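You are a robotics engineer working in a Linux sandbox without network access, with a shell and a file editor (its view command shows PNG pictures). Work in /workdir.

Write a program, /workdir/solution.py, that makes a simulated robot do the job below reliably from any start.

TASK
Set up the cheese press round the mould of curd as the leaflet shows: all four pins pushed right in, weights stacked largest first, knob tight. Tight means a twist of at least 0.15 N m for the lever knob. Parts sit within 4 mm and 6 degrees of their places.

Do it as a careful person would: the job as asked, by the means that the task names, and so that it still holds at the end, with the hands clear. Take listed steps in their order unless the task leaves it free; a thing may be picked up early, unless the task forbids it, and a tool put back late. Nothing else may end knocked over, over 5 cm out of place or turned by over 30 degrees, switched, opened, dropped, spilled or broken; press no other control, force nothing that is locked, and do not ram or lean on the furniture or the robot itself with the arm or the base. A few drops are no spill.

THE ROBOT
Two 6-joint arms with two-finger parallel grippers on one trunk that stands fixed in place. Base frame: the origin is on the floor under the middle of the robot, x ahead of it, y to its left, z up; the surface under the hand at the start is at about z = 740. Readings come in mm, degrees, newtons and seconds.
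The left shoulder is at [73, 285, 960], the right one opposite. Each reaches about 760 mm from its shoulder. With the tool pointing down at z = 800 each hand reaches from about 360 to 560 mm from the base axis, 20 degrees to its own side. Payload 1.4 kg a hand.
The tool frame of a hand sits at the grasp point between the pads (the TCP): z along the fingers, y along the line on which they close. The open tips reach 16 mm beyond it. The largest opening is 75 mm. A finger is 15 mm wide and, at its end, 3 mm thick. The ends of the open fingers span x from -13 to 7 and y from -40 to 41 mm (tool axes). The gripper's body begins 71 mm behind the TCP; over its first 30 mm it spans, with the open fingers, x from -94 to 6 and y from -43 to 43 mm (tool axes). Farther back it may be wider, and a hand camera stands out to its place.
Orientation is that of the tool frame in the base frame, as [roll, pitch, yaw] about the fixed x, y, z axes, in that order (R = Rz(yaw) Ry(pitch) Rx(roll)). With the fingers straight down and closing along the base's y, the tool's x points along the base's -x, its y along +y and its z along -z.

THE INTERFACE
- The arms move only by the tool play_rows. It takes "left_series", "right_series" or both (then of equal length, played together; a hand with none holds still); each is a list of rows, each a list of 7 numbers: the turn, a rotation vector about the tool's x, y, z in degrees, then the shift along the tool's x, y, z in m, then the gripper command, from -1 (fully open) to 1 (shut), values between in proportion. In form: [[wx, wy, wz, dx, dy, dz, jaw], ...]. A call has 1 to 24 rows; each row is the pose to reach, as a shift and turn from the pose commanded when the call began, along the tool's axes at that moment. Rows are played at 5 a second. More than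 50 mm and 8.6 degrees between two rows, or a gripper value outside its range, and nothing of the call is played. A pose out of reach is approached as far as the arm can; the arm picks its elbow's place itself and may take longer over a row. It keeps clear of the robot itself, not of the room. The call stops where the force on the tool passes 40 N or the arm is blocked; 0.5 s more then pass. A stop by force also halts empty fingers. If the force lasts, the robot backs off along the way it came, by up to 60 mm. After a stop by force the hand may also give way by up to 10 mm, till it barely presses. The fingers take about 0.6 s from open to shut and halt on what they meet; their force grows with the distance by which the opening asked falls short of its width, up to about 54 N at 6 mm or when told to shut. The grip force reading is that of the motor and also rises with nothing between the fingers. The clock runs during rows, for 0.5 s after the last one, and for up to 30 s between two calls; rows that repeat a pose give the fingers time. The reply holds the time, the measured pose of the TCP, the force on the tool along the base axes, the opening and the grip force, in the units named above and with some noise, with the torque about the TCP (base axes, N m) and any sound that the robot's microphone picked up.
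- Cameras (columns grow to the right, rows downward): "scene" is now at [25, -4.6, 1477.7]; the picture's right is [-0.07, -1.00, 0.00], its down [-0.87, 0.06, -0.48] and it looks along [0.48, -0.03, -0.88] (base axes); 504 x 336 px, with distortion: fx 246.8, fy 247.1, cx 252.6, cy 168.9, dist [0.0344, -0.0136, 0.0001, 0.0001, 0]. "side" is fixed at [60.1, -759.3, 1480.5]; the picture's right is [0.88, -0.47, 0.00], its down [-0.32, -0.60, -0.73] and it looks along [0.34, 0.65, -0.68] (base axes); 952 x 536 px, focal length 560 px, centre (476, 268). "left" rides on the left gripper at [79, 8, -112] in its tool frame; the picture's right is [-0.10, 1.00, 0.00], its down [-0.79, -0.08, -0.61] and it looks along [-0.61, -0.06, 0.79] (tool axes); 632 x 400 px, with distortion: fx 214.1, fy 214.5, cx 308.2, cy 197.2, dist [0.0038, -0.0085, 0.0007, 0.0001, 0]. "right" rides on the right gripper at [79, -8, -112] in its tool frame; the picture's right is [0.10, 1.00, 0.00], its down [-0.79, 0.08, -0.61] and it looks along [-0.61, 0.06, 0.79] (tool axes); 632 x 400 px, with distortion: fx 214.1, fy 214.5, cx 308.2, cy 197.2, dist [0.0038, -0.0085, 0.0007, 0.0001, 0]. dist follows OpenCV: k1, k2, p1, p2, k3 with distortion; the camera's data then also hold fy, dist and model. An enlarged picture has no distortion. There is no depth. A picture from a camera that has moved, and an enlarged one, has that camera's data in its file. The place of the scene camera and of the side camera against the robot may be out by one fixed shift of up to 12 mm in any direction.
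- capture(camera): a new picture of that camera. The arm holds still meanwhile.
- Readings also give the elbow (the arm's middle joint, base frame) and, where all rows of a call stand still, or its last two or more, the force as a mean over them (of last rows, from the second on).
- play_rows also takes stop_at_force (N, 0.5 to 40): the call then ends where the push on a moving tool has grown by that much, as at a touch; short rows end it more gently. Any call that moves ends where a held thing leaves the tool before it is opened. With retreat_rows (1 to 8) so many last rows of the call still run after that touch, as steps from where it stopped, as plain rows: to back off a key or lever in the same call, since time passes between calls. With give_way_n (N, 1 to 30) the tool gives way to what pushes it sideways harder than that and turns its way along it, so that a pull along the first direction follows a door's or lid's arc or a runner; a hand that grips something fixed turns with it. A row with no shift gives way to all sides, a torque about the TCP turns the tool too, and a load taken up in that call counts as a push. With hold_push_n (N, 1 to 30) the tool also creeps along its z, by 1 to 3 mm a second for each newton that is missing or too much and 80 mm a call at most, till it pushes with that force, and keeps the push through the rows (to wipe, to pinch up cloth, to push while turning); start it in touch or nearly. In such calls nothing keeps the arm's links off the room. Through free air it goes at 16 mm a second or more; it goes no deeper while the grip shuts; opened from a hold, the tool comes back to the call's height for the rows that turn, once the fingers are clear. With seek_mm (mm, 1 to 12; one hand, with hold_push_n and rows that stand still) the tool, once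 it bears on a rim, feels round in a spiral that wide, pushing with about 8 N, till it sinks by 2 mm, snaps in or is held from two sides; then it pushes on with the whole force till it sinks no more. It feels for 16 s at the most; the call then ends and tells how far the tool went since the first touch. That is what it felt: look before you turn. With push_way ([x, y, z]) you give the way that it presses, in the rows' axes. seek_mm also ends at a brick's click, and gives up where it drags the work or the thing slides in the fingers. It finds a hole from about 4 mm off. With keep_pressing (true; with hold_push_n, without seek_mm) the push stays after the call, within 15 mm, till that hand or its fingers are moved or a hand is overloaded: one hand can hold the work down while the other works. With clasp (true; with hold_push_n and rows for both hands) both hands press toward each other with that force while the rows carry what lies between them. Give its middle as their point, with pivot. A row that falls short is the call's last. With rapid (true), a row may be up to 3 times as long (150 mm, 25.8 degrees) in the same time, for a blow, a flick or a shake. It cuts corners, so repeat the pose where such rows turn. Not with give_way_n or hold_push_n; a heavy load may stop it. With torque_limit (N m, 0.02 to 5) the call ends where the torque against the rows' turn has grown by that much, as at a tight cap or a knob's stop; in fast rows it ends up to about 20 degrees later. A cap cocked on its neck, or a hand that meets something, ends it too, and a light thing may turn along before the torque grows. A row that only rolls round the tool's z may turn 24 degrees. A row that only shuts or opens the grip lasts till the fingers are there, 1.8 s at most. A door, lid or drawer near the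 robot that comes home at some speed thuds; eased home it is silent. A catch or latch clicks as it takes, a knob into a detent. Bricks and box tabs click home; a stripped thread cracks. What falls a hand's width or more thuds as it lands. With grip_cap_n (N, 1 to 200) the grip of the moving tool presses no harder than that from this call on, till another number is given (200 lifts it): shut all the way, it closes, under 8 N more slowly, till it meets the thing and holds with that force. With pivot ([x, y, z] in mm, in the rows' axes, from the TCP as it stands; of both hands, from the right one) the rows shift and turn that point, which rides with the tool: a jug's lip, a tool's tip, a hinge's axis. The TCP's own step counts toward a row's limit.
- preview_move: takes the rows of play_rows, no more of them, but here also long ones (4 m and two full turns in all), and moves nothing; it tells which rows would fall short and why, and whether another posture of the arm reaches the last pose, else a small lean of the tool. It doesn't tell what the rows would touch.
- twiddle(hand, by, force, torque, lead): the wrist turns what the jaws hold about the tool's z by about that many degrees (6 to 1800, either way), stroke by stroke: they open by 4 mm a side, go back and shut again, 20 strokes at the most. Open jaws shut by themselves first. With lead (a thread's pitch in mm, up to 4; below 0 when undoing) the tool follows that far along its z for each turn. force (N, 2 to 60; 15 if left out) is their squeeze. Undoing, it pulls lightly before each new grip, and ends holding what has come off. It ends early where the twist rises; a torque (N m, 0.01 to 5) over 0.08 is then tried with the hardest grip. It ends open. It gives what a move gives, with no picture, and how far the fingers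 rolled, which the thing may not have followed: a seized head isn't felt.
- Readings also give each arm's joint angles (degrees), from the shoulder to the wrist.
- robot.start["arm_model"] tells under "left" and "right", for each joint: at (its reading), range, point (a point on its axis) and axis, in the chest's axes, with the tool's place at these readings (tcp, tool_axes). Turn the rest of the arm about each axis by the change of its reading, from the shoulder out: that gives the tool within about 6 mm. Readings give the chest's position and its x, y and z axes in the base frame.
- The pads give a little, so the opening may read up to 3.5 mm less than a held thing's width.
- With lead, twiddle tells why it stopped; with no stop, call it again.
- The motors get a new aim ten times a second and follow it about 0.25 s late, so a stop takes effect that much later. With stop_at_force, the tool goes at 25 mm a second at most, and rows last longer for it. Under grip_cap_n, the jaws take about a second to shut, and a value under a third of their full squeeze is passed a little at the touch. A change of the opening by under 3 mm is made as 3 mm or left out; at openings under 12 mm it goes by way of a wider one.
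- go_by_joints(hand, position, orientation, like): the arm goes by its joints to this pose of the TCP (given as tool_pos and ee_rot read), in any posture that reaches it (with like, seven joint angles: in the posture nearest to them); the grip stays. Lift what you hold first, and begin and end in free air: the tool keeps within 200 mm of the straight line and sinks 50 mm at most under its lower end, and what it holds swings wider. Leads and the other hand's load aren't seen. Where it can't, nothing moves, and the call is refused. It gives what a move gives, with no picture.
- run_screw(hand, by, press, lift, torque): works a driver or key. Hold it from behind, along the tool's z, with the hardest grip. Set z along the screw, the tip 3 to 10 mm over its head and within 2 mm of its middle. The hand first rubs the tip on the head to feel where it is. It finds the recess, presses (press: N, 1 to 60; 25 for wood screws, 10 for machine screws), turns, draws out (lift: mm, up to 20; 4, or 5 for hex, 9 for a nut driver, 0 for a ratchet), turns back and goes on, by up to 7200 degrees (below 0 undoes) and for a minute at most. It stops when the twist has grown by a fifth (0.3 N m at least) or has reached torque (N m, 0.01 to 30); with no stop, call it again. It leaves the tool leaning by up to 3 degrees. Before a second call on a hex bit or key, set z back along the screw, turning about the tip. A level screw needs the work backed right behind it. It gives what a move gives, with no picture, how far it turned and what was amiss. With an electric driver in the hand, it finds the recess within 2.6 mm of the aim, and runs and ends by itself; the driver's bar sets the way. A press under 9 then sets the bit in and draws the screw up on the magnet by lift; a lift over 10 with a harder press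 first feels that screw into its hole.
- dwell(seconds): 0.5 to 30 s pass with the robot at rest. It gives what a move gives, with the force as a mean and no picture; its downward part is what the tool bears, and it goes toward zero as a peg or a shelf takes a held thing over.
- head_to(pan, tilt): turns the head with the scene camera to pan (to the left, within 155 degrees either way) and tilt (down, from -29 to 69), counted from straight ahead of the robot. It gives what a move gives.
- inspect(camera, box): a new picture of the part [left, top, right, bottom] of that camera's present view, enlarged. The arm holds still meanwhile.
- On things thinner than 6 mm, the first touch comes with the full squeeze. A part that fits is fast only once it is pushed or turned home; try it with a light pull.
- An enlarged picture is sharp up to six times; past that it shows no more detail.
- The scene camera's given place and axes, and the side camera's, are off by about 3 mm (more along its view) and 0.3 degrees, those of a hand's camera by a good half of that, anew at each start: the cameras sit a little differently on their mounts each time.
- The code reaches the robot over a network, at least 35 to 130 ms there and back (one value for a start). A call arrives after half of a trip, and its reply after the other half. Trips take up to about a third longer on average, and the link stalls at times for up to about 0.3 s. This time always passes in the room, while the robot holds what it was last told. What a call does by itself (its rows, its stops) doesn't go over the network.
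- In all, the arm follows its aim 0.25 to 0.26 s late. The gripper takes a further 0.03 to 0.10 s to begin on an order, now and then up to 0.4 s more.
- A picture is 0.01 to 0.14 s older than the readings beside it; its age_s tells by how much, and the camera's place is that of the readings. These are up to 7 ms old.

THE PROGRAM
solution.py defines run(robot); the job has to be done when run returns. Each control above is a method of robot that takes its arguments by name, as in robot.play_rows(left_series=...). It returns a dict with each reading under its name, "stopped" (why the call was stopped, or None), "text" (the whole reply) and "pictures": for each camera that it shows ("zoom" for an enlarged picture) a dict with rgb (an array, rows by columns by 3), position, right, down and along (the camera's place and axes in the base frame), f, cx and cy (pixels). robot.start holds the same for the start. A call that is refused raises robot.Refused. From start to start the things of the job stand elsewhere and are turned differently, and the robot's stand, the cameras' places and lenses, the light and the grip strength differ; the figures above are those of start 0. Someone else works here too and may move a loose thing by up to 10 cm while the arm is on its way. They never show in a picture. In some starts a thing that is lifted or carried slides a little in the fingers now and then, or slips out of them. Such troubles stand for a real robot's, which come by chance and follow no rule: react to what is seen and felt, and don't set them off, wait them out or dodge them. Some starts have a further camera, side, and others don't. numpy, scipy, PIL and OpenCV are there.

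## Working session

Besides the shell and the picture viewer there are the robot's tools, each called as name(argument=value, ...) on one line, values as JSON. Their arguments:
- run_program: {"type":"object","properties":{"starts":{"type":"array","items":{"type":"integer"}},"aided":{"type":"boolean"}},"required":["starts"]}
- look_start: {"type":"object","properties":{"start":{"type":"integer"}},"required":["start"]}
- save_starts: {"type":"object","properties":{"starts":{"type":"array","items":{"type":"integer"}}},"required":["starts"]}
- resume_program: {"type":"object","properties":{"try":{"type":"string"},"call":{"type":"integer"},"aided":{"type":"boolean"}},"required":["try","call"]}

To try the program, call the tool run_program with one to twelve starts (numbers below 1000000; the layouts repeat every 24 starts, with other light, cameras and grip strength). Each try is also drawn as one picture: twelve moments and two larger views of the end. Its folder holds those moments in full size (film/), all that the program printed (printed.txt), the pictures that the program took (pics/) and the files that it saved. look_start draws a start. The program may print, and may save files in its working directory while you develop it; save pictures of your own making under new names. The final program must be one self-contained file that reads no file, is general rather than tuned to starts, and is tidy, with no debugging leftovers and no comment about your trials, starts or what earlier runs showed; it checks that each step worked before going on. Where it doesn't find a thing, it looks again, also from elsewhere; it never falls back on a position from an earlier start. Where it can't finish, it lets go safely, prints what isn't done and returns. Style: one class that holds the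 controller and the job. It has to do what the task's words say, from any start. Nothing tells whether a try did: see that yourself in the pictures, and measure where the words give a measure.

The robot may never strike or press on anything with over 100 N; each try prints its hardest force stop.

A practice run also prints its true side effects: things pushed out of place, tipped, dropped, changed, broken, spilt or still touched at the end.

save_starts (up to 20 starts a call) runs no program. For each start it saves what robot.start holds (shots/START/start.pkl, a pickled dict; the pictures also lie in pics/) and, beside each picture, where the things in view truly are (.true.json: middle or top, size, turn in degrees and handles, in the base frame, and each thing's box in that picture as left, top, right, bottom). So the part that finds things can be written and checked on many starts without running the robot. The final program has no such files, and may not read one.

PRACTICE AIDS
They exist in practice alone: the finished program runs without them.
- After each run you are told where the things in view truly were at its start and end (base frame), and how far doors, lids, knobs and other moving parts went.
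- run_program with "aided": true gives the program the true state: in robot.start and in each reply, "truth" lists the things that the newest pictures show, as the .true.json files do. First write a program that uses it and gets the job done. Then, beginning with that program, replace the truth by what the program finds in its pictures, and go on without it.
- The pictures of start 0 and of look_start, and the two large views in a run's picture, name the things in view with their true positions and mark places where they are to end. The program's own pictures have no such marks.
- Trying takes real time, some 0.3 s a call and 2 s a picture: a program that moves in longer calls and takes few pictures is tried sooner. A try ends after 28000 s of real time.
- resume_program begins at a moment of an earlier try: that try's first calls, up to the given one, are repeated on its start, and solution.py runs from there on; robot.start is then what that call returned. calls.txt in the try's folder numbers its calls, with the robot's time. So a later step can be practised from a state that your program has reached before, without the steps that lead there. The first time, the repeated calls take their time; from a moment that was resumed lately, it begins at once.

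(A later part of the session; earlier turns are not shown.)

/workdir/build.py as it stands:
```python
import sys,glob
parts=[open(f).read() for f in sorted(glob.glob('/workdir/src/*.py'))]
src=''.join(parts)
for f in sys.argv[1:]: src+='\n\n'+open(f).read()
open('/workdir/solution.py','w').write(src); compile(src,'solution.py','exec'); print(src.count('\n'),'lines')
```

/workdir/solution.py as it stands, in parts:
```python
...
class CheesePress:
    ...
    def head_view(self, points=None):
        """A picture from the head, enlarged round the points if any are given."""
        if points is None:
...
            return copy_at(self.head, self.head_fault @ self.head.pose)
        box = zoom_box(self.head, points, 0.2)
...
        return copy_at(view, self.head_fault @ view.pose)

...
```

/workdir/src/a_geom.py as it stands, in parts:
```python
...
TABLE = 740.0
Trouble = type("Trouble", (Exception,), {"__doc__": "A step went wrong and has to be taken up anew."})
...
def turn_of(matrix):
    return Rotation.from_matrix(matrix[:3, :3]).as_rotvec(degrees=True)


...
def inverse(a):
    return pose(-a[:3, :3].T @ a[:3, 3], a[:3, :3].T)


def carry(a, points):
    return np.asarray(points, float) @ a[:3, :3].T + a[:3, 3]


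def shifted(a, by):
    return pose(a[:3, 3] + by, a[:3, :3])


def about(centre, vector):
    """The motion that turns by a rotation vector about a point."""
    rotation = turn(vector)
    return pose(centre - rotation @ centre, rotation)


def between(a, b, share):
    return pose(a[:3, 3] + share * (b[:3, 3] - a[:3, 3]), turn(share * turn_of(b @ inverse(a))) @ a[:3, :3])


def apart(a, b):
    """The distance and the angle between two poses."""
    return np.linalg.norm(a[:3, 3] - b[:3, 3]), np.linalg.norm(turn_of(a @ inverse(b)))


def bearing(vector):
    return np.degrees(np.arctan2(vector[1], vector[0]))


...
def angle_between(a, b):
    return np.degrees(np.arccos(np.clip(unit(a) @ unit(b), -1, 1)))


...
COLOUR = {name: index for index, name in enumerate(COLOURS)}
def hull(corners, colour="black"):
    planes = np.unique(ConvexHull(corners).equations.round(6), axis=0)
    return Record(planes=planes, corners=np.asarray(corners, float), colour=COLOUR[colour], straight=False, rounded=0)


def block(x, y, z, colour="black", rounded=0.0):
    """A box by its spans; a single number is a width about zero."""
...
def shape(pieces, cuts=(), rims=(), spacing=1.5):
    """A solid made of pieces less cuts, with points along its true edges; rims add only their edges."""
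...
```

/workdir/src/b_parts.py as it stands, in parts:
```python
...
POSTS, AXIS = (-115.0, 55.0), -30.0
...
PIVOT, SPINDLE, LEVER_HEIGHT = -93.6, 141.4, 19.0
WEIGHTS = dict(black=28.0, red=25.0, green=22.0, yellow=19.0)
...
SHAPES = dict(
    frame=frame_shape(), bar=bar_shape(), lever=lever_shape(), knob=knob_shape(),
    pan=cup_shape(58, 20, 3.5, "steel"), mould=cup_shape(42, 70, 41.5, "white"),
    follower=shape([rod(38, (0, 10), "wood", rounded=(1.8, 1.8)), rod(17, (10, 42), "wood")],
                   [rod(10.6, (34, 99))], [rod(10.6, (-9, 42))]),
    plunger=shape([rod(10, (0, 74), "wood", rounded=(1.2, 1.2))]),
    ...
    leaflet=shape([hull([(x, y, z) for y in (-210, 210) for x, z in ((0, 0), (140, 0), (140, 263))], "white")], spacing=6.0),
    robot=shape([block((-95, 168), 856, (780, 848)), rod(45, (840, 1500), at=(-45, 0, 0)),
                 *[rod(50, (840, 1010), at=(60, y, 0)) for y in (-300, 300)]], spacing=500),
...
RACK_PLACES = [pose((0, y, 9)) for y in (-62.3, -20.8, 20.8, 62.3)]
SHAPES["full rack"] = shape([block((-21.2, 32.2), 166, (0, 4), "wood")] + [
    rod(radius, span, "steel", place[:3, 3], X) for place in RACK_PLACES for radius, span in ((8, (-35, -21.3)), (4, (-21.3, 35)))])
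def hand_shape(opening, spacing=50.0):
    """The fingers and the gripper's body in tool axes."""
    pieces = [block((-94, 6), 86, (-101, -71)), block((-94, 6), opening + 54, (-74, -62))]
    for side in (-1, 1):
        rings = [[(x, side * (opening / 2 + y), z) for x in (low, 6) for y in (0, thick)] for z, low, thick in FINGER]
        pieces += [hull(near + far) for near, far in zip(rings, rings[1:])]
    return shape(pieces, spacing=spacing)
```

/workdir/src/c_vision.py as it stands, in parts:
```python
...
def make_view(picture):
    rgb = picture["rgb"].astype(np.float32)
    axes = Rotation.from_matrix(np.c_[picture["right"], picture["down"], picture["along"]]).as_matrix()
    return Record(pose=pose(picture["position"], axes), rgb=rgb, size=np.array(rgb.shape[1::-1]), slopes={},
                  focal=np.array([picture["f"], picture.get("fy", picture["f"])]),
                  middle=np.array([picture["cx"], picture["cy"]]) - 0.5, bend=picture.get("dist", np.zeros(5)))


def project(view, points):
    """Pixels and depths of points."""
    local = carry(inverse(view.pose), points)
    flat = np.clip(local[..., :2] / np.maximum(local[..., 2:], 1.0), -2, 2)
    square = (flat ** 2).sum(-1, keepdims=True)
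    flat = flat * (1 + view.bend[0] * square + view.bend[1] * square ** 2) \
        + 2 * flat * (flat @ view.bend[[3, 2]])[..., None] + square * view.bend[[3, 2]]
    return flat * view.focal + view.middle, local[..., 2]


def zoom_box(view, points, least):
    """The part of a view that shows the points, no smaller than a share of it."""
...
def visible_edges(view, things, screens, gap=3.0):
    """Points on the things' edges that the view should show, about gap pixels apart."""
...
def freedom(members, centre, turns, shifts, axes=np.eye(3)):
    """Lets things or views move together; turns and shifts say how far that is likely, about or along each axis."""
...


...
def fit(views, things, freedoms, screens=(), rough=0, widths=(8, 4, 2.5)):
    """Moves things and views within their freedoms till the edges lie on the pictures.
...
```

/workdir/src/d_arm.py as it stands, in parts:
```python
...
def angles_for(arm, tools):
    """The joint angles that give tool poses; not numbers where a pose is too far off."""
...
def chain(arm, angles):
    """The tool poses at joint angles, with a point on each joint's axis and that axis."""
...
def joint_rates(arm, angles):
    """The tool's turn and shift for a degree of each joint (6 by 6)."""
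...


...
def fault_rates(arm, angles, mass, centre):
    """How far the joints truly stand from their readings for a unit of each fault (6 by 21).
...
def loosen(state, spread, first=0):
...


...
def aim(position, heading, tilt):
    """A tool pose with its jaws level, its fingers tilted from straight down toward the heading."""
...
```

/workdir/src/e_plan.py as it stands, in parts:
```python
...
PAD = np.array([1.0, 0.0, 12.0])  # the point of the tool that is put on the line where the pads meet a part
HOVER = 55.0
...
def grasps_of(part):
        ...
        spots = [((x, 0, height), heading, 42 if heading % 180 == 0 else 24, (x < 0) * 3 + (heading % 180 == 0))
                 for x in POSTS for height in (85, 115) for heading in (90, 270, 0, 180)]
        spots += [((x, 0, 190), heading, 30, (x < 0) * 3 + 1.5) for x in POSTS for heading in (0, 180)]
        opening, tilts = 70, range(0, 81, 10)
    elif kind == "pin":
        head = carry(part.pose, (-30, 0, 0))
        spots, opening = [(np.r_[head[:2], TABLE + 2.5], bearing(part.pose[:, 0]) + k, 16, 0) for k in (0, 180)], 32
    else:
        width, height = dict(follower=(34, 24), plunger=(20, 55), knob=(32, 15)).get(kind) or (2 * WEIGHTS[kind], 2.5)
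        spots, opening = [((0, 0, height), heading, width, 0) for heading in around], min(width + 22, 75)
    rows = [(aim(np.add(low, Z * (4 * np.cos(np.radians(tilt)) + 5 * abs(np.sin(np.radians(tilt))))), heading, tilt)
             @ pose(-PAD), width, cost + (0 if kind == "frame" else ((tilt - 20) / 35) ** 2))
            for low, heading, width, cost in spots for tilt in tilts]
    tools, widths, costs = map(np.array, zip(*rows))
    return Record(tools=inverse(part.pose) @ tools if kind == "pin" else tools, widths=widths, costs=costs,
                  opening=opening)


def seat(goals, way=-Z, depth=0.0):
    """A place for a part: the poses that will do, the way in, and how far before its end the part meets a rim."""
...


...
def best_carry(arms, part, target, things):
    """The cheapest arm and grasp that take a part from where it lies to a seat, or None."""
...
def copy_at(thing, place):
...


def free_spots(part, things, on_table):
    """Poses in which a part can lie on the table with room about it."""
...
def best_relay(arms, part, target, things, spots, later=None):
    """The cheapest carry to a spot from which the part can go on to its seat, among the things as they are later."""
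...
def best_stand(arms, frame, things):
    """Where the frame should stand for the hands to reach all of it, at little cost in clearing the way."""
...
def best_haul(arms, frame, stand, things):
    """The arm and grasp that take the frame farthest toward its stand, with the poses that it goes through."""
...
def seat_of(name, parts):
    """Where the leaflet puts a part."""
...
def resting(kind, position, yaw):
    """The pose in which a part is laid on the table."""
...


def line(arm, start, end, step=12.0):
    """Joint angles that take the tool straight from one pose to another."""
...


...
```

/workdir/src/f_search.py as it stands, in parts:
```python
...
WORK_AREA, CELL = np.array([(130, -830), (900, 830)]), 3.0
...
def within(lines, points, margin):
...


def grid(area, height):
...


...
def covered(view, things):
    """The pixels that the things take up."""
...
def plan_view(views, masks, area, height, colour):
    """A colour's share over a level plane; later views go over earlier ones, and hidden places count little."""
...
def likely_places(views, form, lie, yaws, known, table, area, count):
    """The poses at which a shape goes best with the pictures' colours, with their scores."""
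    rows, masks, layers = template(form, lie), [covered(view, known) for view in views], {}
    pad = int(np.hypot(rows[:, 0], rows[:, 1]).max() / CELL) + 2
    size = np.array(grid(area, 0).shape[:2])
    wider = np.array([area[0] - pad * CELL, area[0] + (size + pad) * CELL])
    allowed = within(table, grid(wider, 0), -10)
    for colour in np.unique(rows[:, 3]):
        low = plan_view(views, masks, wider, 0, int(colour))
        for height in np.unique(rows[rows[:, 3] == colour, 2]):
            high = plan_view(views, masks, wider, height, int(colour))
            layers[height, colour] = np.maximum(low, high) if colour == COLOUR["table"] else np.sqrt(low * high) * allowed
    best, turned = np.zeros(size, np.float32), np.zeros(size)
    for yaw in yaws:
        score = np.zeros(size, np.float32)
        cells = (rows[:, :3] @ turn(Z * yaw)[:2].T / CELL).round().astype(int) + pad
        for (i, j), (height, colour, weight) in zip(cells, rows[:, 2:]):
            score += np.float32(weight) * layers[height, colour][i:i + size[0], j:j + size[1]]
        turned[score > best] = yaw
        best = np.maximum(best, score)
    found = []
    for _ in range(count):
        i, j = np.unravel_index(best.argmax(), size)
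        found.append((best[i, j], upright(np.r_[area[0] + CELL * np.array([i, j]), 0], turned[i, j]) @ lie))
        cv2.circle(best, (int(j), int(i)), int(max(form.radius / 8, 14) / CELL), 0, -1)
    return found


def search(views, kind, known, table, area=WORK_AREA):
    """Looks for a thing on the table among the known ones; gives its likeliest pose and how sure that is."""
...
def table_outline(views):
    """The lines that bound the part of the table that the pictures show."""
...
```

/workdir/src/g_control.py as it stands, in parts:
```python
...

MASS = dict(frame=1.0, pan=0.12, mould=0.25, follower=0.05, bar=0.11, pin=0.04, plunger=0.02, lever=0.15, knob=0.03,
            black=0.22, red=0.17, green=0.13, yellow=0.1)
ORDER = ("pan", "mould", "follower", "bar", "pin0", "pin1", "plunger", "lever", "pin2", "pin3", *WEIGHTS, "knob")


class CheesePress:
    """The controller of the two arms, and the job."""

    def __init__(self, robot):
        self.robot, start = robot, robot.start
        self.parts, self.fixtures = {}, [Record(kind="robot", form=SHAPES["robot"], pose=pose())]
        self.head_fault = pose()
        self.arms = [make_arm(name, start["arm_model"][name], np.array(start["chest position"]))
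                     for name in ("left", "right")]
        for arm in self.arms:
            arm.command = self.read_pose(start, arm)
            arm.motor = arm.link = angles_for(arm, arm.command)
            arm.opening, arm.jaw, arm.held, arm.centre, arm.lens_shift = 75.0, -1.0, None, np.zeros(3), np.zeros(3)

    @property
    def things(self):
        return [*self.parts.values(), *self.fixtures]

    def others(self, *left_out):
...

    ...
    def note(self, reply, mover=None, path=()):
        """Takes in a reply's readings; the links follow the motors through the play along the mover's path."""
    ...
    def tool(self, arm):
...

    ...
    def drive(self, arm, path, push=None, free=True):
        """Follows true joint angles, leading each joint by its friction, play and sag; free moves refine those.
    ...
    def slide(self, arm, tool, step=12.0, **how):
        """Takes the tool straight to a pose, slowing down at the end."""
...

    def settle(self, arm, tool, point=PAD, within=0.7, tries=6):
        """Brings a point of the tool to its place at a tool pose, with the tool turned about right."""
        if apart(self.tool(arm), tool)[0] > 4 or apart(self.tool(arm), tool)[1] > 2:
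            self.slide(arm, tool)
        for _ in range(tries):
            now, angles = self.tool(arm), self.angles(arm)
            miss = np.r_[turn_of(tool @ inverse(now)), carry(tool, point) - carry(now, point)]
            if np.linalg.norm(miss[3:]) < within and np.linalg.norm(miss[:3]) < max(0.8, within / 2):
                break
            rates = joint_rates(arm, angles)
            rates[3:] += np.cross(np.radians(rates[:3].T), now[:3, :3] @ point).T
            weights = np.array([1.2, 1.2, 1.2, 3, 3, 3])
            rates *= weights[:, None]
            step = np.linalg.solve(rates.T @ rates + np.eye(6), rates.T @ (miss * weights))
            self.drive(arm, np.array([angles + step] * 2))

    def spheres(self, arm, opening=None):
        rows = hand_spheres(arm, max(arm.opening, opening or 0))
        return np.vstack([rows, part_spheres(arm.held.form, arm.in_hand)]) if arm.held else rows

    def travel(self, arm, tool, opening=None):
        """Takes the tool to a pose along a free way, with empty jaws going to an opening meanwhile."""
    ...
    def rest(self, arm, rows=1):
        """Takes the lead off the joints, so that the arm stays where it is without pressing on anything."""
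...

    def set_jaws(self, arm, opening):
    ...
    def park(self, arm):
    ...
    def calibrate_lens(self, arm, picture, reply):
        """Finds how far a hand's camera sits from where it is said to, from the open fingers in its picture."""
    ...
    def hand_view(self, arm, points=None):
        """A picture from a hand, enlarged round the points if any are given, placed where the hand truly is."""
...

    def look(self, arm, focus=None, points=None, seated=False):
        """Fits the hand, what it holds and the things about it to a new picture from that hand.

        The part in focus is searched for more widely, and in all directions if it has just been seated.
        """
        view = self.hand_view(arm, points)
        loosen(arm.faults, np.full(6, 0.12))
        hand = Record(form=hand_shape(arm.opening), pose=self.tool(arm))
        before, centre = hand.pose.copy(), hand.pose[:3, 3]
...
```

```bash
cd /workdir && python - <<'E'
s=open('src/c_vision.py').read()
s=s.replace("square = (flat ** 2).sum(-1, keepdims=True)","square = np.minimum((flat ** 2).sum(-1, keepdims=True), 3.4)")
open('src/c_vision.py','w').write(s)

s=open('src/b_parts.py').read()
s=s.replace('''    robot=shape(''','''    unseen=shape([block((360, 900), 1600, (TABLE, 965))], spacing=500),
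    robot=shape(''')
open('src/b_parts.py','w').write(s)

s=open('src/e_plan.py').read()
s=s.replace('''knob=(32, 15)).get(kind) or (2 * WEIGHTS[kind], 2.5)
''','''knob=(30.5, 15)).get(kind) or (2 * WEIGHTS[kind], 2.5)
        around = range(0, 360, 60) if kind == "knob" else around
''')
open('src/e_plan.py','w').write(s)

s=open('src/f_search.py').read()
s+='''

def strangers(views, known, table):
    """Tall obstacles over the large patches of the table that neither show its colour nor are explained."""
    points, masks = grid(WORK_AREA, 0), [covered(view, known) for view in views]
    odd = (plan_view(views, masks, WORK_AREA, 0, COLOUR["table"]) < 0.02) & within(table, points, 10)
    count, labels = cv2.connectedComponents(cv2.morphologyEx(odd.astype(np.uint8), cv2.MORPH_OPEN, np.ones((9, 9))))
    patches = [points[labels == k] for k in range(1, count) if (labels == k).sum() * CELL ** 2 > 2500]
    rims = [cv2.boxPoints(cv2.minAreaRect(patch[:, :2].astype(np.float32))).round() for patch in patches]
    return [Record(kind="stranger", pose=pose(), form=shape(
        [hull([(*corner, z) for corner in rim for z in (TABLE, TABLE + 280)])], spacing=500)) for rim in rims]
'''
open('src/f_search.py','w').write(s)

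s=open('src/g_control.py').read()
s=s.replace('''ORDER = (''','''MASS_CENTRE = dict(frame=(-6, 0, 33), lever=(-12, 0, 12), pin=(-14, 0, 0))
ORDER = (''')
s=s.replace('''

class CheesePress:''','''LEADS = dict(bar=[(-85, 0, 0), (85, 0, 0)], lever=[(PIVOT, 0, 0), (PIVOT + POSTS[1] - POSTS[0], 0, 0)], pin=[(35, 0, 0)])
PECKS = [(0, 0), (0, 0)] + [(radius * np.cos(angle), radius * np.sin(angle))
                            for radius, count in ((1.1, 6), (2.1, 10)) for angle in np.arange(count) * 2 * np.pi / count]
UNMODELLED = ("robot", "leaflet", "stranger", "unseen")


class CheesePress:''')
s=s.replace('''        self.head_fault = pose()
''','''        self.head, self.head_fault, self.table = None, pose(), None
''')
s=s.replace('''np.zeros(3), np.zeros(3)

''','''np.zeros(3), np.zeros(3)
            self.calibrate_lens(arm, start["pictures"][arm.name], start)

''')
s=s.replace("return [*self.parts.values(), *self.fixtures]","return [part for part in self.parts.values() if part.pose is not None] + self.fixtures")
old=s[s.index('    def settle('):s.index('    def spheres(')]
new='''    def settle(self, arm, tool, points=(PAD,), tolerance=0.7, tries=6):
        """Brings points of the tool to their places at a tool pose, with the tool turned about right."""
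        if apart(self.tool(arm), tool)[0] > 4 or apart(self.tool(arm), tool)[1] > 2:
            self.slide(arm, tool)
        for _ in range(tries):
            now, angles = self.tool(arm), self.angles(arm)
            misses, askew = carry(tool, points) - carry(now, points), turn_of(tool @ inverse(now))
            if np.linalg.norm(misses, axis=1).max() < tolerance and np.linalg.norm(askew) < max(0.8, tolerance / 2):
                break
            turns, shifts = np.split(joint_rates(arm, angles), 2)
            rates = np.vstack([1.2 * turns] + [3 * (shifts + np.cross(np.radians(turns.T), now[:3, :3] @ point).T)
                                               for point in points])
            step = np.linalg.solve(rates.T @ rates + np.eye(6), rates.T @ np.r_[1.2 * askew, 3 * misses.ravel()])
            self.drive(arm, np.array([angles + step] * 2))

'''
s=s.replace(old,new)
old=s[s.index('    def look('):]
new='''    def press_parts(self):
        return [part for part in self.parts.values() if part.mounted]

    def look(self, arm, focus=None, points=None, seated=False, width=1.0):
        """Fits the hand, what it holds and the things about it to new pictures from that hand.

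        The part in focus is searched for more widely, and in all directions if it has just been seated.
        Points ask for an enlarged picture besides the whole one.
        """
        views = [self.hand_view(arm)] + ([] if points is None else [self.hand_view(arm, points)])
        loosen(arm.faults, np.full(6, 0.12))
        hand = Record(form=hand_shape(arm.opening), pose=self.tool(arm))
        before, press = hand.pose.copy(), self.press_parts()
        rates = joint_rates(arm, arm.link) @ fault_rates(arm, arm.link, arm.drag.mean[12], arm.centre)
        prior = rates @ arm.faults.cov @ rates.T
        modes = np.linalg.cholesky(prior)
        freedoms = [Record(members=[*views, hand] + [arm.held] * bool(arm.held), centre=before[:3, 3], modes=modes)]
        if arm.held:
            freedoms.append(freedom([arm.held], carry(before, PAD), width * np.array([1.5, 3, 2]),
                                    width * np.array([2, 1, 2]), before[:3, :3]))
        if focus:
            turns, shifts = ((1.5, 1.5, 1.5), (1.5, 1.5, 3)) if seated else ((0, 0, min(300 / focus.form.radius, 8)), (3, 3, 0))
            freedoms.append(freedom(press if focus.mounted else [focus], carry(focus.pose, focus.form.centre),
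                                    width * np.array(turns), width * np.array(shifts)))
        rough = len(freedoms)
        shown = [thing for thing in self.things if thing.kind not in UNMODELLED]
        for group in [press] + [[thing] for thing in self.others(*press) if thing.kind not in UNMODELLED]:
            if group and group[0] is not arm.held:
                freedoms.append(freedom(group, group[0].pose[:3, 3], (0, 0, 0.7), (1.2, 1.2, 0)))
        posterior = modes @ fit(views, shown, freedoms, [hand], rough, (6, 4, 2.5))[:6, :6] @ modes.T
        gain = arm.faults.cov @ rates.T @ np.linalg.inv(prior)
        for _ in range(3):
            now = self.tool(arm)
            arm.faults.mean += gain @ np.r_[turn_of(hand.pose @ inverse(now)), (hand.pose - now)[:3, 3]]
        arm.faults.cov -= gain @ (prior - posterior) @ gain.T
        if arm.held:
            arm.in_hand = inverse(hand.pose) @ arm.held.pose
        return views, hand
'''
s=s.replace(old,new)
open('src/g_control.py','w').write(s)
E
cat > src/h_job.py <<'E'

    def head_view(self, points=None):
        """A picture from the head, enlarged round the points if any are given."""
        if points is None:
            view = self.head = make_view(self.robot.capture(camera="scene")["pictures"]["scene"])
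        else:
            box = zoom_box(self.head, points, 0.2)
            view = make_view(self.robot.inspect(camera="scene", box=box)["pictures"]["zoom"])
        return copy_at(view, self.head_fault @ view.pose)

    def table_views(self):
        for arm in self.arms:
            self.park(arm)
        self.note(self.robot.head_to(pan=0, tilt=60))
        return [self.head_view()] + [self.head_view(list(itertools.product((200, 800), (y - 250, y + 250), [TABLE])))
                                     for y in (-480, 480, 0)]

    def survey(self):
        """Finds the table and all that stands on it."""
        self.fixtures.append(Record(kind="unseen", form=SHAPES["unseen"], pose=pose()))
        views = self.table_views()
        self.fixtures.pop()
        self.table = table_outline(views)
        for kind in ("frame", "leaflet", "lever", "bar", "pan", "mould", "follower", "full rack", *WEIGHTS, "plunger", "knob"):
            best = search(views, kind, self.things, self.table)
            thing = Record(name=kind, kind=kind, form=SHAPES[kind], mounted=False,
                           pose=best.pose if best.score > (0.45 if kind == "leaflet" else SURE) else None)
            if kind in MASS:
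                self.parts[kind] = thing
            elif thing.pose is not None:
                self.fixtures.append(thing)
        shown, before = [thing for thing in self.things if thing.kind != "robot"], views[0].pose
        fit(views[1:], shown, [freedom(views, before[:3, 3], (0.3, 0.3, 0), (0, 0, 8))]
            + [freedom([thing], thing.pose[:3, 3], (0, 0, 3), (20, 20, 0)) for thing in shown], widths=(4, 4, 2.5, 2.5))
        self.head_fault = views[0].pose @ inverse(before)
        self.fixtures += strangers(views, self.things, self.table)
        rack = next((thing for thing in self.fixtures if thing.kind == "full rack"), None)
        for index, place in enumerate(RACK_PLACES):
            self.parts[f"pin{index}"] = Record(name=f"pin{index}", kind="pin", form=SHAPES["pin"], mounted=False,
                                               pose=rack and rack.pose @ place)
        if rack:
            rack.kind, rack.form = "rack", SHAPES["rack"]
        for part in self.parts.values():
            if part.pose is None:
                self.find(part, [])

    def other_views(self):
        """Pictures of the table from a raised hand at several places."""
        for arm in self.arms:
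            self.make_room(arm)
            for y, heading in ((150, 0), (450, -10), (600, -45), (-50, 25)):
                self.travel(arm, aim((380, arm.side * y, 1060), arm.side * heading, 5))
                views, hand = self.look(arm)
                yield views, [hand]

    def find(self, part, *first):
        """Searches for a part in the given pictures, then in those from the head, then from the hands."""
        part.pose = None
        from_head = ((self.table_views(), []) for _ in first[0][:1])
        for views, hands in itertools.chain(first[0], from_head, self.other_views()):
            best = search(views, part.kind, self.things + hands, self.table)
            if best.score > SURE:
                part.pose = best.pose
                return
        raise Trouble(f"the {part.kind} is nowhere to be seen")

    # ---- handling a part

    def make_room(self, arm):
        for other in self.arms:
            if other is not arm:
                self.park(other)

    def load(self, arm, part=None):
        """Tells the controller what weight the hand bears."""
        mass = MASS[part.kind] if part else 0.0
        arm.drag.cov[12], arm.drag.cov[:, 12] = 0, 0
        arm.drag.mean[12], arm.drag.cov[12, 12] = mass, (0.3 * mass) ** 2
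        if part:
            arm.centre = carry(arm.in_hand, MASS_CENTRE.get(part.kind, part.form.centre))

    def grip(self, part, plan):
        """Goes to a part, looks where it truly lies, and shuts the jaws on it."""
        arm = plan.arm
        self.make_room(arm)
        self.travel(arm, shifted(part.pose @ plan.grasp, -HOVER * plan.way), plan.opening)
        for height in (0.6 * HOVER, 0):
            seen = self.look(arm, part)
            if part.support < 0.3:
                self.find(part, [(seen[0], [seen[1]])])
                raise Trouble(f"the {part.kind} was not where it had been")
            self.settle(arm, shifted(part.pose @ plan.grasp, -height * plan.way), tolerance=2.5 if height else 1.2)
        self.set_jaws(arm, 0)
        if not -4.5 < arm.opening - plan.width < 3:
            self.set_jaws(arm, plan.opening)
            self.slide(arm, shifted(self.tool(arm), -HOVER * plan.way))
            raise Trouble(f"the {part.kind} did not come between the pads")
        arm.held, arm.in_hand, arm.width = part, inverse(plan.grasp), plan.width
        self.load(arm, part)

    def check_hold(self, arm, focus=None, points=None):
        """Looks how the held part sits in the fingers."""
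        for width in (1.0, 3.5):
            self.look(arm, focus, points, width=width)
            if arm.held.support > 0.3:
                return
        raise Trouble(f"the {arm.held.kind} is not seen in the hand")

    def take(self, part, plan):
        self.grip(part, plan)
        self.slide(plan.arm, shifted(self.tool(plan.arm), HOVER * Z))
        self.check_hold(plan.arm)

    def let_go(self, arm, away, opening=None):
        """Hands the weight over to what the part rests on, opens the jaws and backs away."""
        self.load(arm)
        self.rest(arm, 2)
        arm.held = None
        self.set_jaws(arm, opening or arm.width + 12)
        self.slide(arm, shifted(self.tool(arm), away))

    def lay(self, arm, goal):
        """Sets the held part down on the table."""
        part = arm.held
        self.travel(arm, shifted(goal, 30 * Z) @ inverse(arm.in_hand))
        self.check_hold(arm)
        self.settle(arm, shifted(goal, 6 * Z) @ inverse(arm.in_hand), tolerance=2)
        self.slide(arm, shifted(goal, -4 * Z) @ inverse(arm.in_hand), free=False)
        self.let_go(arm, HOVER * Z)
        part.pose = resting(part.kind, part.pose[:3, 3], bearing(part.pose[:, 0]))

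    def on_table(self, points):
        return within(self.table, points, 25) & (points[..., 0] > 200)

    # ---- the frame

    def haul(self, frame, plan):
        """Lifts the frame just clear of the table and takes it through the places of the plan."""
        arm, before = plan.arm, frame.pose
        self.grip(frame, plan)
        change = frame.pose @ inverse(before)
        tools = [shifted(between(change @ place, place, min(k / 4, 1)), 10 * Z) @ plan.grasp
                 for k, place in enumerate(plan.places)]
        self.settle(arm, tools[0], tolerance=3, tries=3)
        for first in range(1, len(tools), 4):
            self.drive(arm, np.vstack([line(arm, a, b, 15) for a, b in zip(tools[first - 1:], tools[first:first + 4])]))
        self.settle(arm, tools[-1], tolerance=3, tries=3)
        self.slide(arm, shifted(tools[-1], -14 * Z), free=False)
        self.let_go(arm, -HOVER * self.tool(arm)[:3, 2], plan.opening)
        frame.pose = resting("frame", frame.pose[:3, 3], bearing(frame.pose[:, 0]))
        seen = self.look(arm, frame, width=2.5)
        if frame.support < 0.3:
            self.find(frame, [(seen[0], [seen[1]])])

    def place_frame(self):
        """Stands the frame with its front to the robot where the hands reach all of it, clearing the way first."""
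        frame = self.parts["frame"]
        stand = best_stand(self.arms, frame, self.others(frame))
        there = copy_at(frame, stand.pose)
        for part in stand.blocking:
            if part.kind in MASS:
                spots = free_spots(part, self.others(part) + [copy_at(frame, place) for place in stand.way[::3]] + [there],
                                   self.on_table)
                target = seat_of(part.name, {**self.parts, "frame": there}) if part.kind in ("bar", "lever") else None
                plan = best_relay(self.arms, part, target, self.others(part), spots, self.others(part, frame) + [there])
                if not plan:
                    raise Trouble(f"the {part.kind} can't be moved out of the way")
                self.take(part, plan)
                self.lay(plan.arm, plan.goal)
        for _ in range(5):
            length, angle = apart(frame.pose, stand.pose)
            if length < 14 and angle < 5:
                break
            plan = best_haul(self.arms, frame, stand.pose, self.others(frame))
            if not plan:
                raise Trouble("the frame can't be moved")
            self.haul(frame, plan)
        frame.mounted = True

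    # ---- fitting a part

    def aim_at(self, part, goal):
        """A part's seat as it now is, with the one of its poses that is nearest to the goal."""
        target = seat_of(part.name, self.parts)
        target.goal = min(target.goals, key=lambda place: apart(place, goal)[1])
        target.across = np.linalg.svd(target.way[None])[2][1:]
        target.leads = np.array(LEADS.get(part.kind, [(0, 0, 0)]), float)
        return target

    @staticmethod
    def short_of(part, target):
        """How far a part still has to go into its seat."""
        return ((carry(target.goal, target.leads) - carry(part.pose, target.leads)) @ target.way).mean()

    @staticmethod
    def tool_for(arm, target, short, aside=(0, 0)):
        return shifted(target.goal, aside @ target.across - short * target.way) @ inverse(arm.in_hand)

    def line_up(self, arm, target, aside, looks):
        """Brings the held part just before the rim of its seat, looking again till it stays there."""
        part = arm.held
        for again in range(looks, -1, -1):
            leads = carry(arm.in_hand, target.leads)
            self.settle(arm, self.tool_for(arm, target, target.depth + 4, aside), leads, 0.45)
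            if again:
                points = carry(part.pose, target.leads)
                self.check_hold(arm, points=np.vstack([points + 30 * way for way in (X, Y, Z, -X, -Y, -Z)]))
                target = self.aim_at(part, target.goal)
                misses = carry(self.tool_for(arm, target, target.depth + 4, aside) @ arm.in_hand, target.leads) \
                    - carry(part.pose, target.leads)
                if np.linalg.norm(misses @ target.across.T, axis=1).max() < 0.5 and np.abs(misses @ target.way).max() < 2:
                    break
        return target

    def wiggle(self, arm, target, short, aside, size):
        """Rocks the held part about its seat's axis while pressing it on."""
        middle, tools = carry(arm.held.pose, target.leads).mean(0), []
        for angle in np.arange(1, 17) * np.pi / 4:
            swing = size * np.array([np.cos(angle), np.sin(angle)]) * (angle < 12)
            rocked = about(middle, swing[::-1] @ target.across * 0.7 + target.way * 0.6 * swing[0])
            tools.append(rocked @ self.tool_for(arm, target, short, aside + swing))
        self.drive(arm, angles_for(arm, np.array(tools)), free=False)

    def advance(self, arm, target, aside):
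        """Feeds the held part into its seat till it goes no farther; gives how far it is short then."""
        short, stalls = self.short_of(arm.held, target), 0
        while stalls < (2 if short > target.depth - 3 else 3):
            step = 10 if short > target.depth - 3 else 16
            aim_short = max(short - step, -4) - 5 * stalls
            if stalls:
                self.wiggle(arm, target, aim_short, aside, 0.8 * stalls)
            else:
                self.slide(arm, self.tool_for(arm, target, aim_short, aside), 5, free=False)
            short, last = self.short_of(arm.held, target), short
            if short < 1 and aim_short <= -4:
                break
            stalls = stalls + 1 if last - short < 2.5 else 0
        return short

    def insert(self, arm, goal):
        """Takes the held part to its seat and into it, trying round about where it meets the rim."""
        part = arm.held
        target = self.aim_at(part, goal)
        self.travel(arm, self.tool_for(arm, target, target.depth + 25))
        self.check_hold(arm, self.parts["frame"])
        target = self.aim_at(part, goal)
        for count, aside in enumerate(np.array(PECKS)):
            target = self.line_up(arm, target, aside, 3 if count < 2 else int(count % 4 == 0))
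            if self.advance(arm, target, aside) < 3:
                return target
            self.slide(arm, self.tool_for(arm, target, target.depth + 5, aside), 5, free=False)
        raise Trouble(f"the {part.kind} does not go in")

    def mount(self, name):
        """Takes a part to its seat, by way of another spot on the table if it can't get there as it lies."""
        part, target = self.parts[name], seat_of(name, self.parts)
        plan = best_carry(self.arms, part, target, self.others(part))
        if not plan or plan.cost > 7:
            spots = free_spots(part, self.others(part), self.on_table)
            relay = best_relay(self.arms, part, target, self.others(part), spots)
            if relay and (not plan or relay.cost + 2 < plan.cost):
                self.take(part, relay)
                self.lay(relay.arm, relay.goal)
                plan = best_carry(self.arms, part, target, self.others(part))
        if not plan:
            raise Trouble(f"no hand can take the {part.kind} to its place")
        self.take(part, plan)
        target = self.insert(plan.arm, plan.goal)
        self.let_go(plan.arm, -(target.depth + 25) * target.way)
        part.pose = target.goal
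        self.look(plan.arm, part, seated=True)
        length, angle = apart(part.pose, self.aim_at(part, part.pose).goal)
        part.pose, part.mounted = self.aim_at(part, part.pose).goal, True
E
sed -i 's/^UNMODELLED = /SURE = 0.85  # the score from which a search counts as a find\nUNMODELLED = /' src/g_control.py
cat > dev.py <<'E'
import pickle,time,os,traceback,glob
from PIL import Image
np.set_printoptions(precision=1,suppress=True,linewidth=200)
NAMES={'press frame':'frame','whey pan':'pan','cheese mould':'mould','follower disc':'follower','guide bar':'bar','plunger rod':'plunger','press lever':'lever','steel pin':'pin','black weight':'black','red weight':'red','green weight':'green','yellow weight':'yellow','lever knob':'knob'}
T0=time.time(); LOG=open('log.txt','w',buffering=1)
def log(*a): print('[%d %.0f]'%(Spy.n,time.time()-T0),*a,file=LOG)
class Spy:
    n=0; truth=None; t=0; last=None
    def __init__(s,r): s.r=r; s.start=r.start; s.Refused=r.Refused; Spy.t=r.start.get('time_s')
    def __getattr__(s,k):
        def f(**kw):
            r=getattr(s.r,k)(**kw); Spy.n+=1; Spy.t=r.get('time_s',Spy.t)
            if 'left_force' in r: Spy.last={k:v for k,v in r.items() if k!='pictures'}
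            if r.get('pictures') and 'truth' in r: Spy.truth=r['truth']
            if r.get('stopped'): log('STOPPED',r['text'][:400])
            for l in r.get('text','').split('\n'):
                if 'sound' in l.lower() or 'heard' in l.lower(): log('SOUND',l[:200])
            return r
        return f
def overlay(view,things,screens,k=1.5):
    im=cv2.resize(np.clip(view.rgb,0,255).astype(np.uint8),None,fx=k,fy=k,interpolation=cv2.INTER_CUBIC)
    e=visible_edges(view,things,screens,gap=3)
    for p,c in zip(e.pixel,e.contrast):
        q=np.round((p+.5)*k-.5).astype(int); im[q[1],q[0]]=(0,255,0) if c.any() else (255,0,255)
    return im
def wrap_method(name,after=None,before=None):
    old=getattr(CheesePress,name)
    def f(self,*a,**k):
        b=before and before(self,*a,**k)
        r=old(self,*a,**k)
        if after: after(self,r,b,*a,**k)
        return r
    setattr(CheesePress,name,f)
def slim(t): return Record(kind=t.kind,name=getattr(t,'name',t.kind),pose=t.pose.copy(),mounted=getattr(t,'mounted',False))
def pre_look(self,arm,*a,**k): return self.tool(arm),arm.held and arm.in_hand.copy(),[slim(t) for t in self.things if t.kind not in UNMODELLED]
def post_look(self,r,b,arm,focus=None,points=None,seated=False,width=1.0):
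    views,hand=r; shown=[t for t in self.things if t.kind not in UNMODELLED]
    Image.fromarray(np.hstack([overlay(v,shown,[hand]) for v in views])).save('L%04d.jpg'%Spy.n,quality=88)
    pickle.dump(dict(views=[Record(**{**vars(v),'rgb':v.rgb.astype(np.uint8),'slopes':{}}) for v in views],hand=hand.pose,opening=arm.opening,before=b,things=[slim(t) for t in shown],held=arm.held and arm.held.name,truth=Spy.truth,link=arm.link),open('L%04d.pkl'%Spy.n,'wb'))
    m='look %s hand %s %s'%(arm.name[0],hand.pose[:3,3]-b[0][:3,3],turn_of(hand.pose@inverse(b[0])))
    if arm.held: d=arm.in_hand@inverse(b[1]); m+=' held %s %s'%(carry(d,PAD)-PAD,turn_of(d))
    if focus: o=[t for t in b[2] if t.name==focus.name][0]; m+=' focus %s %s'%(focus.pose[:3,3]-o.pose[:3,3],turn_of(focus.pose@inverse(o.pose)))
    log(m,' '.join('%s:%d/%.2f'%(getattr(t,'name',t.kind)[:4],t.seen,t.support) for t in shown if t.seen>60 or t is focus or t is arm.held))
wrap_method('look',post_look,pre_look)
wrap_method('grip',lambda s,r,b,part,plan:log('gripped',part.name,plan.arm.name,'opening',plan.arm.opening,'width',plan.width,'cost %.1f'%plan.cost,'tilt %.0f'%angle_between(s.tool(plan.arm)[:3,2],-Z),'q',plan.arm.motor.round()))
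wrap_method('settle',lambda s,r,b,arm,tool,points=(PAD,),*a,**k:log('  settle n=%d'%(Spy.n-b),(carry(tool,points)-carry(s.tool(arm),points)).ravel(),turn_of(tool@inverse(s.tool(arm))),'m %.2f'%arm.drag.mean[12]),lambda *a,**k:Spy.n)
def st(s,arm,target): return 'short %.1f lat %s F %s'%(s.short_of(arm.held,target),((carry(arm.held.pose,target.leads)-carry(target.goal,target.leads))@target.across.T).ravel(),np.array(Spy.last[arm.name+'_force']))+' rot %s'%turn_of(arm.held.pose@inverse(target.goal))
wrap_method('advance',lambda s,r,b,arm,target,aside:log('advance',aside,'depth',target.depth,st(s,arm,target)))
wrap_method('wiggle',lambda s,r,b,arm,target,*a:log('   wiggle',st(s,arm,target)),lambda s,arm,target,*a:log('   before',st(s,arm,target)))
wrap_method('travel',lambda s,r,b,arm,tool,*a:log('travel',arm.name,tool[:3,3].round(),'miss',tool[:3,3]-s.tool(arm)[:3,3],'m %.2f'%arm.drag.mean[12]))
def save(job,tag):
    d={k:v for k,v in vars(job).items() if k!='robot'}
    for v in [job.head]+[a.lens for a in job.arms]:
        if v: v.slopes={}
    pickle.dump((Spy.n,d),open('S%04d_%s.pkl'%(Spy.n,tag),'wb')); log('==== state',tag,'t',Spy.t)
def begin(robot,state=None):
    robot=Spy(robot)
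    if not state: return CheesePress(robot)
    job=CheesePress.__new__(CheesePress); Spy.n,d=pickle.load(open(state,'rb')); vars(job).update(d); job.robot=robot
    for t in [*job.parts.values(),*job.fixtures]: t.form=SHAPES.get(t.kind,t.form)
    return job
def world(job): log('WORLD',' '.join('%s(%.0f,%.0f,%.0f)'%(t.kind,*carry(t.pose,t.form.centre)[:2],bearing(t.pose[:,0])) for t in job.things))
E
cat > d2.py <<'E'
def run(robot):
    job=begin(robot)
    try:
        job.survey(); world(job); log('head',job.head_fault,[a.lens_shift for a in job.arms]); save(job,'frame')
        job.place_frame(); world(job)
        for n in ORDER[:4]:
            save(job,n); job.mount(n)
        save(job,'end')
    except Exception: log(traceback.format_exc())
E
python build.py dev.py d2.py
```

```text
1680 lines
```

run_program(starts=[0], aided=true)

```text
start 0: the program ran to its end; ended at 47 s after 11 calls; force stops 0; side effects: none; picture: runs/014_start0/film.png
truly, at the start (base frame, mm): press frame middle [471.0, -17.0, 850.0], turned -89.0 degrees; whey pan middle [515.0, 291.0, 750.0], turned -121.0 degrees; cheese mould middle [308.0, 165.0, 775.0], turned 63.0 degrees; follower disc middle [348.0, 341.0, 761.0], turned 83.0 degrees; guide bar middle [337.0, -82.0, 749.0], turned -93.0 degrees; plunger rod middle [274.0, 372.0, 777.0], turned -44.0 degrees; press lever middle [236.0, -82.0, 781.0], turned -100.0 degrees; steel pin middle [281.0, -327.0, 749.0], turned -88.0 degrees; steel pin middle [283.0, -369.0, 749.0], turned -88.0 degrees; steel pin middle [285.0, -410.0, 749.0], turned -88.0 degrees; steel pin middle [286.0, -452.0, 749.0], turned -88.0 degrees; black weight middle [399.0, -308.0, 746.0], turned -76.0 degrees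; red weight middle [552.0, -390.0, 746.0], turned -73.0 degrees; green weight middle [561.0, -304.0, 746.0], turned -122.0 degrees; yellow weight middle [394.0, -385.0, 746.0], turned -98.0 degrees; lever knob middle [381.0, -446.0, 754.0], turned -92.0 degrees
truly, at the end (base frame, mm): press frame middle [471.0, -17.0, 850.0], turned -89.0 degrees; whey pan middle [470.0, 232.0, 750.0], turned -121.0 degrees; cheese mould middle [308.0, 165.0, 775.0], turned 63.0 degrees; follower disc middle [348.0, 341.0, 761.0], turned 83.0 degrees; guide bar middle [337.0, -82.0, 749.0], turned -93.0 degrees; plunger rod middle [274.0, 372.0, 777.0], turned -44.0 degrees; press lever middle [236.0, -82.0, 781.0], turned -100.0 degrees; steel pin middle [281.0, -327.0, 749.0], turned -88.0 degrees; steel pin middle [283.0, -369.0, 749.0], turned -88.0 degrees; steel pin middle [285.0, -410.0, 749.0], turned -88.0 degrees; steel pin middle [286.0, -452.0, 749.0], turned -88.0 degrees; black weight middle [399.0, -308.0, 746.0], turned -76.0 degrees; red weight middle [552.0, -390.0, 746.0], turned -73.0 degrees; green weight middle [561.0, -304.0, 746.0], turned -122.0 degrees; yellow weight middle [394.0, -385.0, 746.0], turned -98.0 degrees; lever knob middle [381.0, -446.0, 754.0], turned -92.0 degrees
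```

```bash
cd /workdir && cat runs/014_start0/log.txt; ls runs/014_start0
```

```text
[2 8] travel left [ 60. 560. 980.] miss [ 1.4 -0.2  0. ] m 0.00
[3 12] travel right [  60. -560.  980.] miss [ 3.8 -6.6 -0.5] m 0.00
[8 41] WORLD frame(463,-19,-89) lever(228,-83,-101) bar(329,-83,87) pan(506,288,-0) mould(300,164,-0) follower(341,339,-0) black(389,-308,-0) red(540,-391,-0) green(550,-305,-0) yellow(383,-386,-0) plunger(268,370,-0) knob(370,-446,28) pin(278,-453,2) pin(277,-411,2) pin(276,-369,2) pin(274,-328,2) robot(36,0,0) leaflet(701,-75,-10) rack(282,-390,2)
[8 41] head [[  1.    0.    0.  -19.4]
 [  0.    1.   -0.    0.8]
 [ -0.    0.    1.   -2.1]
 [  0.    0.    0.    1. ]] [array([ 1.2, -0.6, -4.4]), array([ 0.1,  0.6, -0.1])]
[8 41] ==== state frame t 14.1
[8 41] WORLD frame(463,-19,-89) lever(228,-83,-101) bar(329,-83,87) pan(506,288,-0) mould(300,164,-0) follower(341,339,-0) black(389,-308,-0) red(540,-391,-0) green(550,-305,-0) yellow(383,-386,-0) plunger(268,370,-0) knob(370,-446,28) pin(278,-453,2) pin(277,-411,2) pin(276,-369,2) pin(274,-328,2) robot(36,0,0) leaflet(701,-75,-10) rack(282,-390,2)
[8 41] ==== state pan t 14.1
[10 63] travel left [515. 232. 820.] miss [ 1.3 -0.   1.5] m 0.00
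[11 65] look l hand [-18.6   3.2  -6.4] [ 2.3  3.7 -2. ] focus [7.9 9.2 0. ] [0.  0.  0.1] fram:224/0.71 pan:347/0.03
[11 66] Traceback (most recent call last):
  File "solution.py", line 1678, in run
    save(job,n); job.mount(n)
                 ~~~~~~~~~^^^
  File "solution.py", line 1599, in mount
    self.take(part, plan)
    ~~~~~~~~~^^^^^^^^^^^^
  File "solution.py", line 1442, in take
    self.grip(part, plan)
    ~~~~~~~~~^^^^^^^^^^^^
  File "solution.py", line 1637, in f
    r=old(self,*a,**k)
  File "solution.py", line 1423, in grip
    raise Trouble(f"the {part.kind} was not where it had been")
<run_path>.Trouble: the pan was not where it had been

L0011.jpg
L0011.pkl
S0008_frame.pkl
S0008_pan.pkl
calls.txt
film
film.png
log.txt
pics
printed.txt
solution.py
```

```bash
cd /workdir && cat >> src/h_job.py <<'E'

    # ---- the whole job

    def persist(self, step, *arguments):
        """Does a step, taking it up anew when it goes wrong."""
        for left in range(5, -1, -1):
            try:
                return step(*arguments)
            except Trouble as trouble:
                if not left or any(arm.held for arm in self.arms):
                    raise
                print(f"{trouble}; trying again")
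E
cat >> dev.py <<'E'
def print(*a): log('PRINT',*a)
def go(robot,state=None,stop=None):
    job=begin(robot,state)
    try:
        if not state: job.persist(job.survey); world(job); log('head',job.head_fault[:3,3],[a.lens_shift for a in job.arms]); save(job,'frame')
        if not job.parts['frame'].mounted: job.persist(job.place_frame); world(job)
        for n in ORDER:
            if job.parts[n].mounted: continue
            save(job,n)
            if n==stop: break
            job.persist(job.mount,n)
        else: save(job,'end')
    except Exception: log(traceback.format_exc())
    return job
E
cat > mk.sh <<'E'
#!/bin/bash
# usage: mk.sh [state.pkl|-] [stop]
s=${1:--}; [ "$s" = "-" ] && s=None || s="'/workdir/$s'"
echo "def run(robot): go(robot,$s,'$2')" > /workdir/d2.py
cd /workdir && python build.py dev.py d2.py
E
chmod +x mk.sh; ./mk.sh runs/014_start0/S0008_pan.pkl pin0
```

```text
1698 lines
```

resume_program(try="014_start0", call=8, aided=true)

```text
start 0: the program crashed; ended at 14 s after 0 calls; force stops 0; side effects: none; picture: runs/015_start0/film.png
truly, at the start (base frame, mm): press frame middle [471.0, -17.0, 850.0], turned -89.0 degrees; whey pan middle [515.0, 291.0, 750.0], turned -121.0 degrees; cheese mould middle [308.0, 165.0, 775.0], turned 63.0 degrees; follower disc middle [348.0, 341.0, 761.0], turned 83.0 degrees; guide bar middle [337.0, -82.0, 749.0], turned -93.0 degrees; plunger rod middle [274.0, 372.0, 777.0], turned -44.0 degrees; press lever middle [236.0, -82.0, 781.0], turned -100.0 degrees; steel pin middle [281.0, -327.0, 749.0], turned -88.0 degrees; steel pin middle [283.0, -369.0, 749.0], turned -88.0 degrees; steel pin middle [285.0, -410.0, 749.0], turned -88.0 degrees; steel pin middle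 [286.0, -452.0, 749.0], turned -88.0 degrees; black weight middle [399.0, -308.0, 746.0], turned -76.0 degrees; red weight middle [552.0, -390.0, 746.0], turned -73.0 degrees; green weight middle [561.0, -304.0, 746.0], turned -122.0 degrees; yellow weight middle [394.0, -385.0, 746.0], turned -98.0 degrees; lever knob middle [381.0, -446.0, 754.0], turned -92.0 degrees
truly, at the end (base frame, mm): press frame middle [471.0, -17.0, 850.0], turned -89.0 degrees; whey pan middle [515.0, 291.0, 750.0], turned -121.0 degrees; cheese mould middle [308.0, 165.0, 775.0], turned 63.0 degrees; follower disc middle [348.0, 341.0, 761.0], turned 83.0 degrees; guide bar middle [337.0, -82.0, 749.0], turned -93.0 degrees; plunger rod middle [274.0, 372.0, 777.0], turned -44.0 degrees; press lever middle [236.0, -82.0, 781.0], turned -100.0 degrees; steel pin middle [281.0, -327.0, 749.0], turned -88.0 degrees; steel pin middle [283.0, -369.0, 749.0], turned -88.0 degrees; steel pin middle [285.0, -410.0, 749.0], turned -88.0 degrees; steel pin middle [286.0, -452.0, 749.0], turned -88.0 degrees; black weight middle [399.0, -308.0, 746.0], turned -76.0 degrees; red weight middle [552.0, -390.0, 746.0], turned -73.0 degrees; green weight middle [561.0, -304.0, 746.0], turned -122.0 degrees; yellow weight middle [394.0, -385.0, 746.0], turned -98.0 degrees; lever knob middle [381.0, -446.0, 754.0], turned -92.0 degrees
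Traceback (most recent call last):
  File "solution.py", line 1690, in go
    save(job,n)
    ~~~~^^^^^^^
  File "solution.py", line 1674, in save
    pickle.dump((Spy.n,d),open('S%04d_%s.pkl'%(Spy.n,tag),'wb')); log('==== state',tag,'t',Spy.t)
                                                                  ~~~^^^^^^^^^^^^^^^^^^^^^^^^^^^^
  File "solution.py", line 1625, in log
    def log(*a): print('[%d %.0f]'%(Spy.n,time.time()-T0),*a,file=LOG)
                 ~~~~~^^^^^^^^^^^^^^^^^^^^^^^^^^^^^^^^^^^^^^^^^^^^^^^^
TypeError: print() got an unexpected keyword argument 'file'

During handling of the above exception, another exception occurred:

Traceback (most recent call last):
  File "solution.py", line 1698, in run
    def run(robot): go(robot,'/workdir/runs/014_start0/S0008_pan.pkl','pin0')
                    ~~^^^^^^^^^^^^^^^^^^^^^^^^^^^^^^^^^^^^^^^^^^^^^^^^^^^^^^^
  File "solution.py", line 1694, in go
    except Exception: log(traceback.format_exc())
                      ~~~^^^^^^^^^^^^^^^^^^^^^^^^
  File "solution.py", line 1625, in log
    def log(*a): print('[%d %.0f]'%(Spy.n,time.time()-T0),*a,file=LOG)
                 ~~~~~^^^^^^^^^^^^^^^^^^^^^^^^^^^^^^^^^^^^^^^^^^^^^^^^
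TypeError: print() got an unexpected keyword argument 'file'
```

```bash
cd /workdir && sed -i "s/^def log(\*a): print(/import builtins\ndef log(*a): builtins.print(/" dev.py && ./mk.sh runs/014_start0/S0008_pan.pkl pin0
```

```text
1699 lines
```

resume_program(try="014_start0", call=8, aided=true)

```text
start 0: the program ran to its end; ended at 63 s after 22 calls; force stops 0; side effects: cheese pan is still touched; picture: runs/016_start0/film.png
truly, at the start (base frame, mm): press frame middle [471.0, -17.0, 850.0], turned -89.0 degrees; whey pan middle [515.0, 291.0, 750.0], turned -121.0 degrees; cheese mould middle [308.0, 165.0, 775.0], turned 63.0 degrees; follower disc middle [348.0, 341.0, 761.0], turned 83.0 degrees; guide bar middle [337.0, -82.0, 749.0], turned -93.0 degrees; plunger rod middle [274.0, 372.0, 777.0], turned -44.0 degrees; press lever middle [236.0, -82.0, 781.0], turned -100.0 degrees; steel pin middle [281.0, -327.0, 749.0], turned -88.0 degrees; steel pin middle [283.0, -369.0, 749.0], turned -88.0 degrees; steel pin middle [285.0, -410.0, 749.0], turned -88.0 degrees; steel pin middle [286.0, -452.0, 749.0], turned -88.0 degrees; black weight middle [399.0, -308.0, 746.0], turned -76.0 degrees; red weight middle [552.0, -390.0, 746.0], turned -73.0 degrees; green weight middle [561.0, -304.0, 746.0], turned -122.0 degrees; yellow weight middle [394.0, -385.0, 746.0], turned -98.0 degrees; lever knob middle [381.0, -446.0, 754.0], turned -92.0 degrees
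truly, at the end (base frame, mm): press frame middle [471.0, -17.0, 850.0], turned -89.0 degrees; whey pan middle [470.0, 14.0, 791.0], turned -150.0 degrees; cheese mould middle [308.0, 165.0, 775.0], turned 63.0 degrees; follower disc middle [348.0, 341.0, 761.0], turned 83.0 degrees; guide bar middle [337.0, -82.0, 749.0], turned -93.0 degrees; plunger rod middle [274.0, 372.0, 777.0], turned -44.0 degrees; press lever middle [236.0, -82.0, 781.0], turned -100.0 degrees; steel pin middle [281.0, -327.0, 749.0], turned -88.0 degrees; steel pin middle [283.0, -369.0, 749.0], turned -88.0 degrees; steel pin middle [285.0, -410.0, 749.0], turned -88.0 degrees; steel pin middle [286.0, -452.0, 749.0], turned -88.0 degrees; black weight middle [399.0, -308.0, 746.0], turned -76.0 degrees; red weight middle [552.0, -390.0, 746.0], turned -73.0 degrees; green weight middle [561.0, -304.0, 746.0], turned -122.0 degrees; yellow weight middle [394.0, -385.0, 746.0], turned -98.0 degrees; lever knob middle [381.0, -446.0, 754.0], turned -92.0 degrees
```

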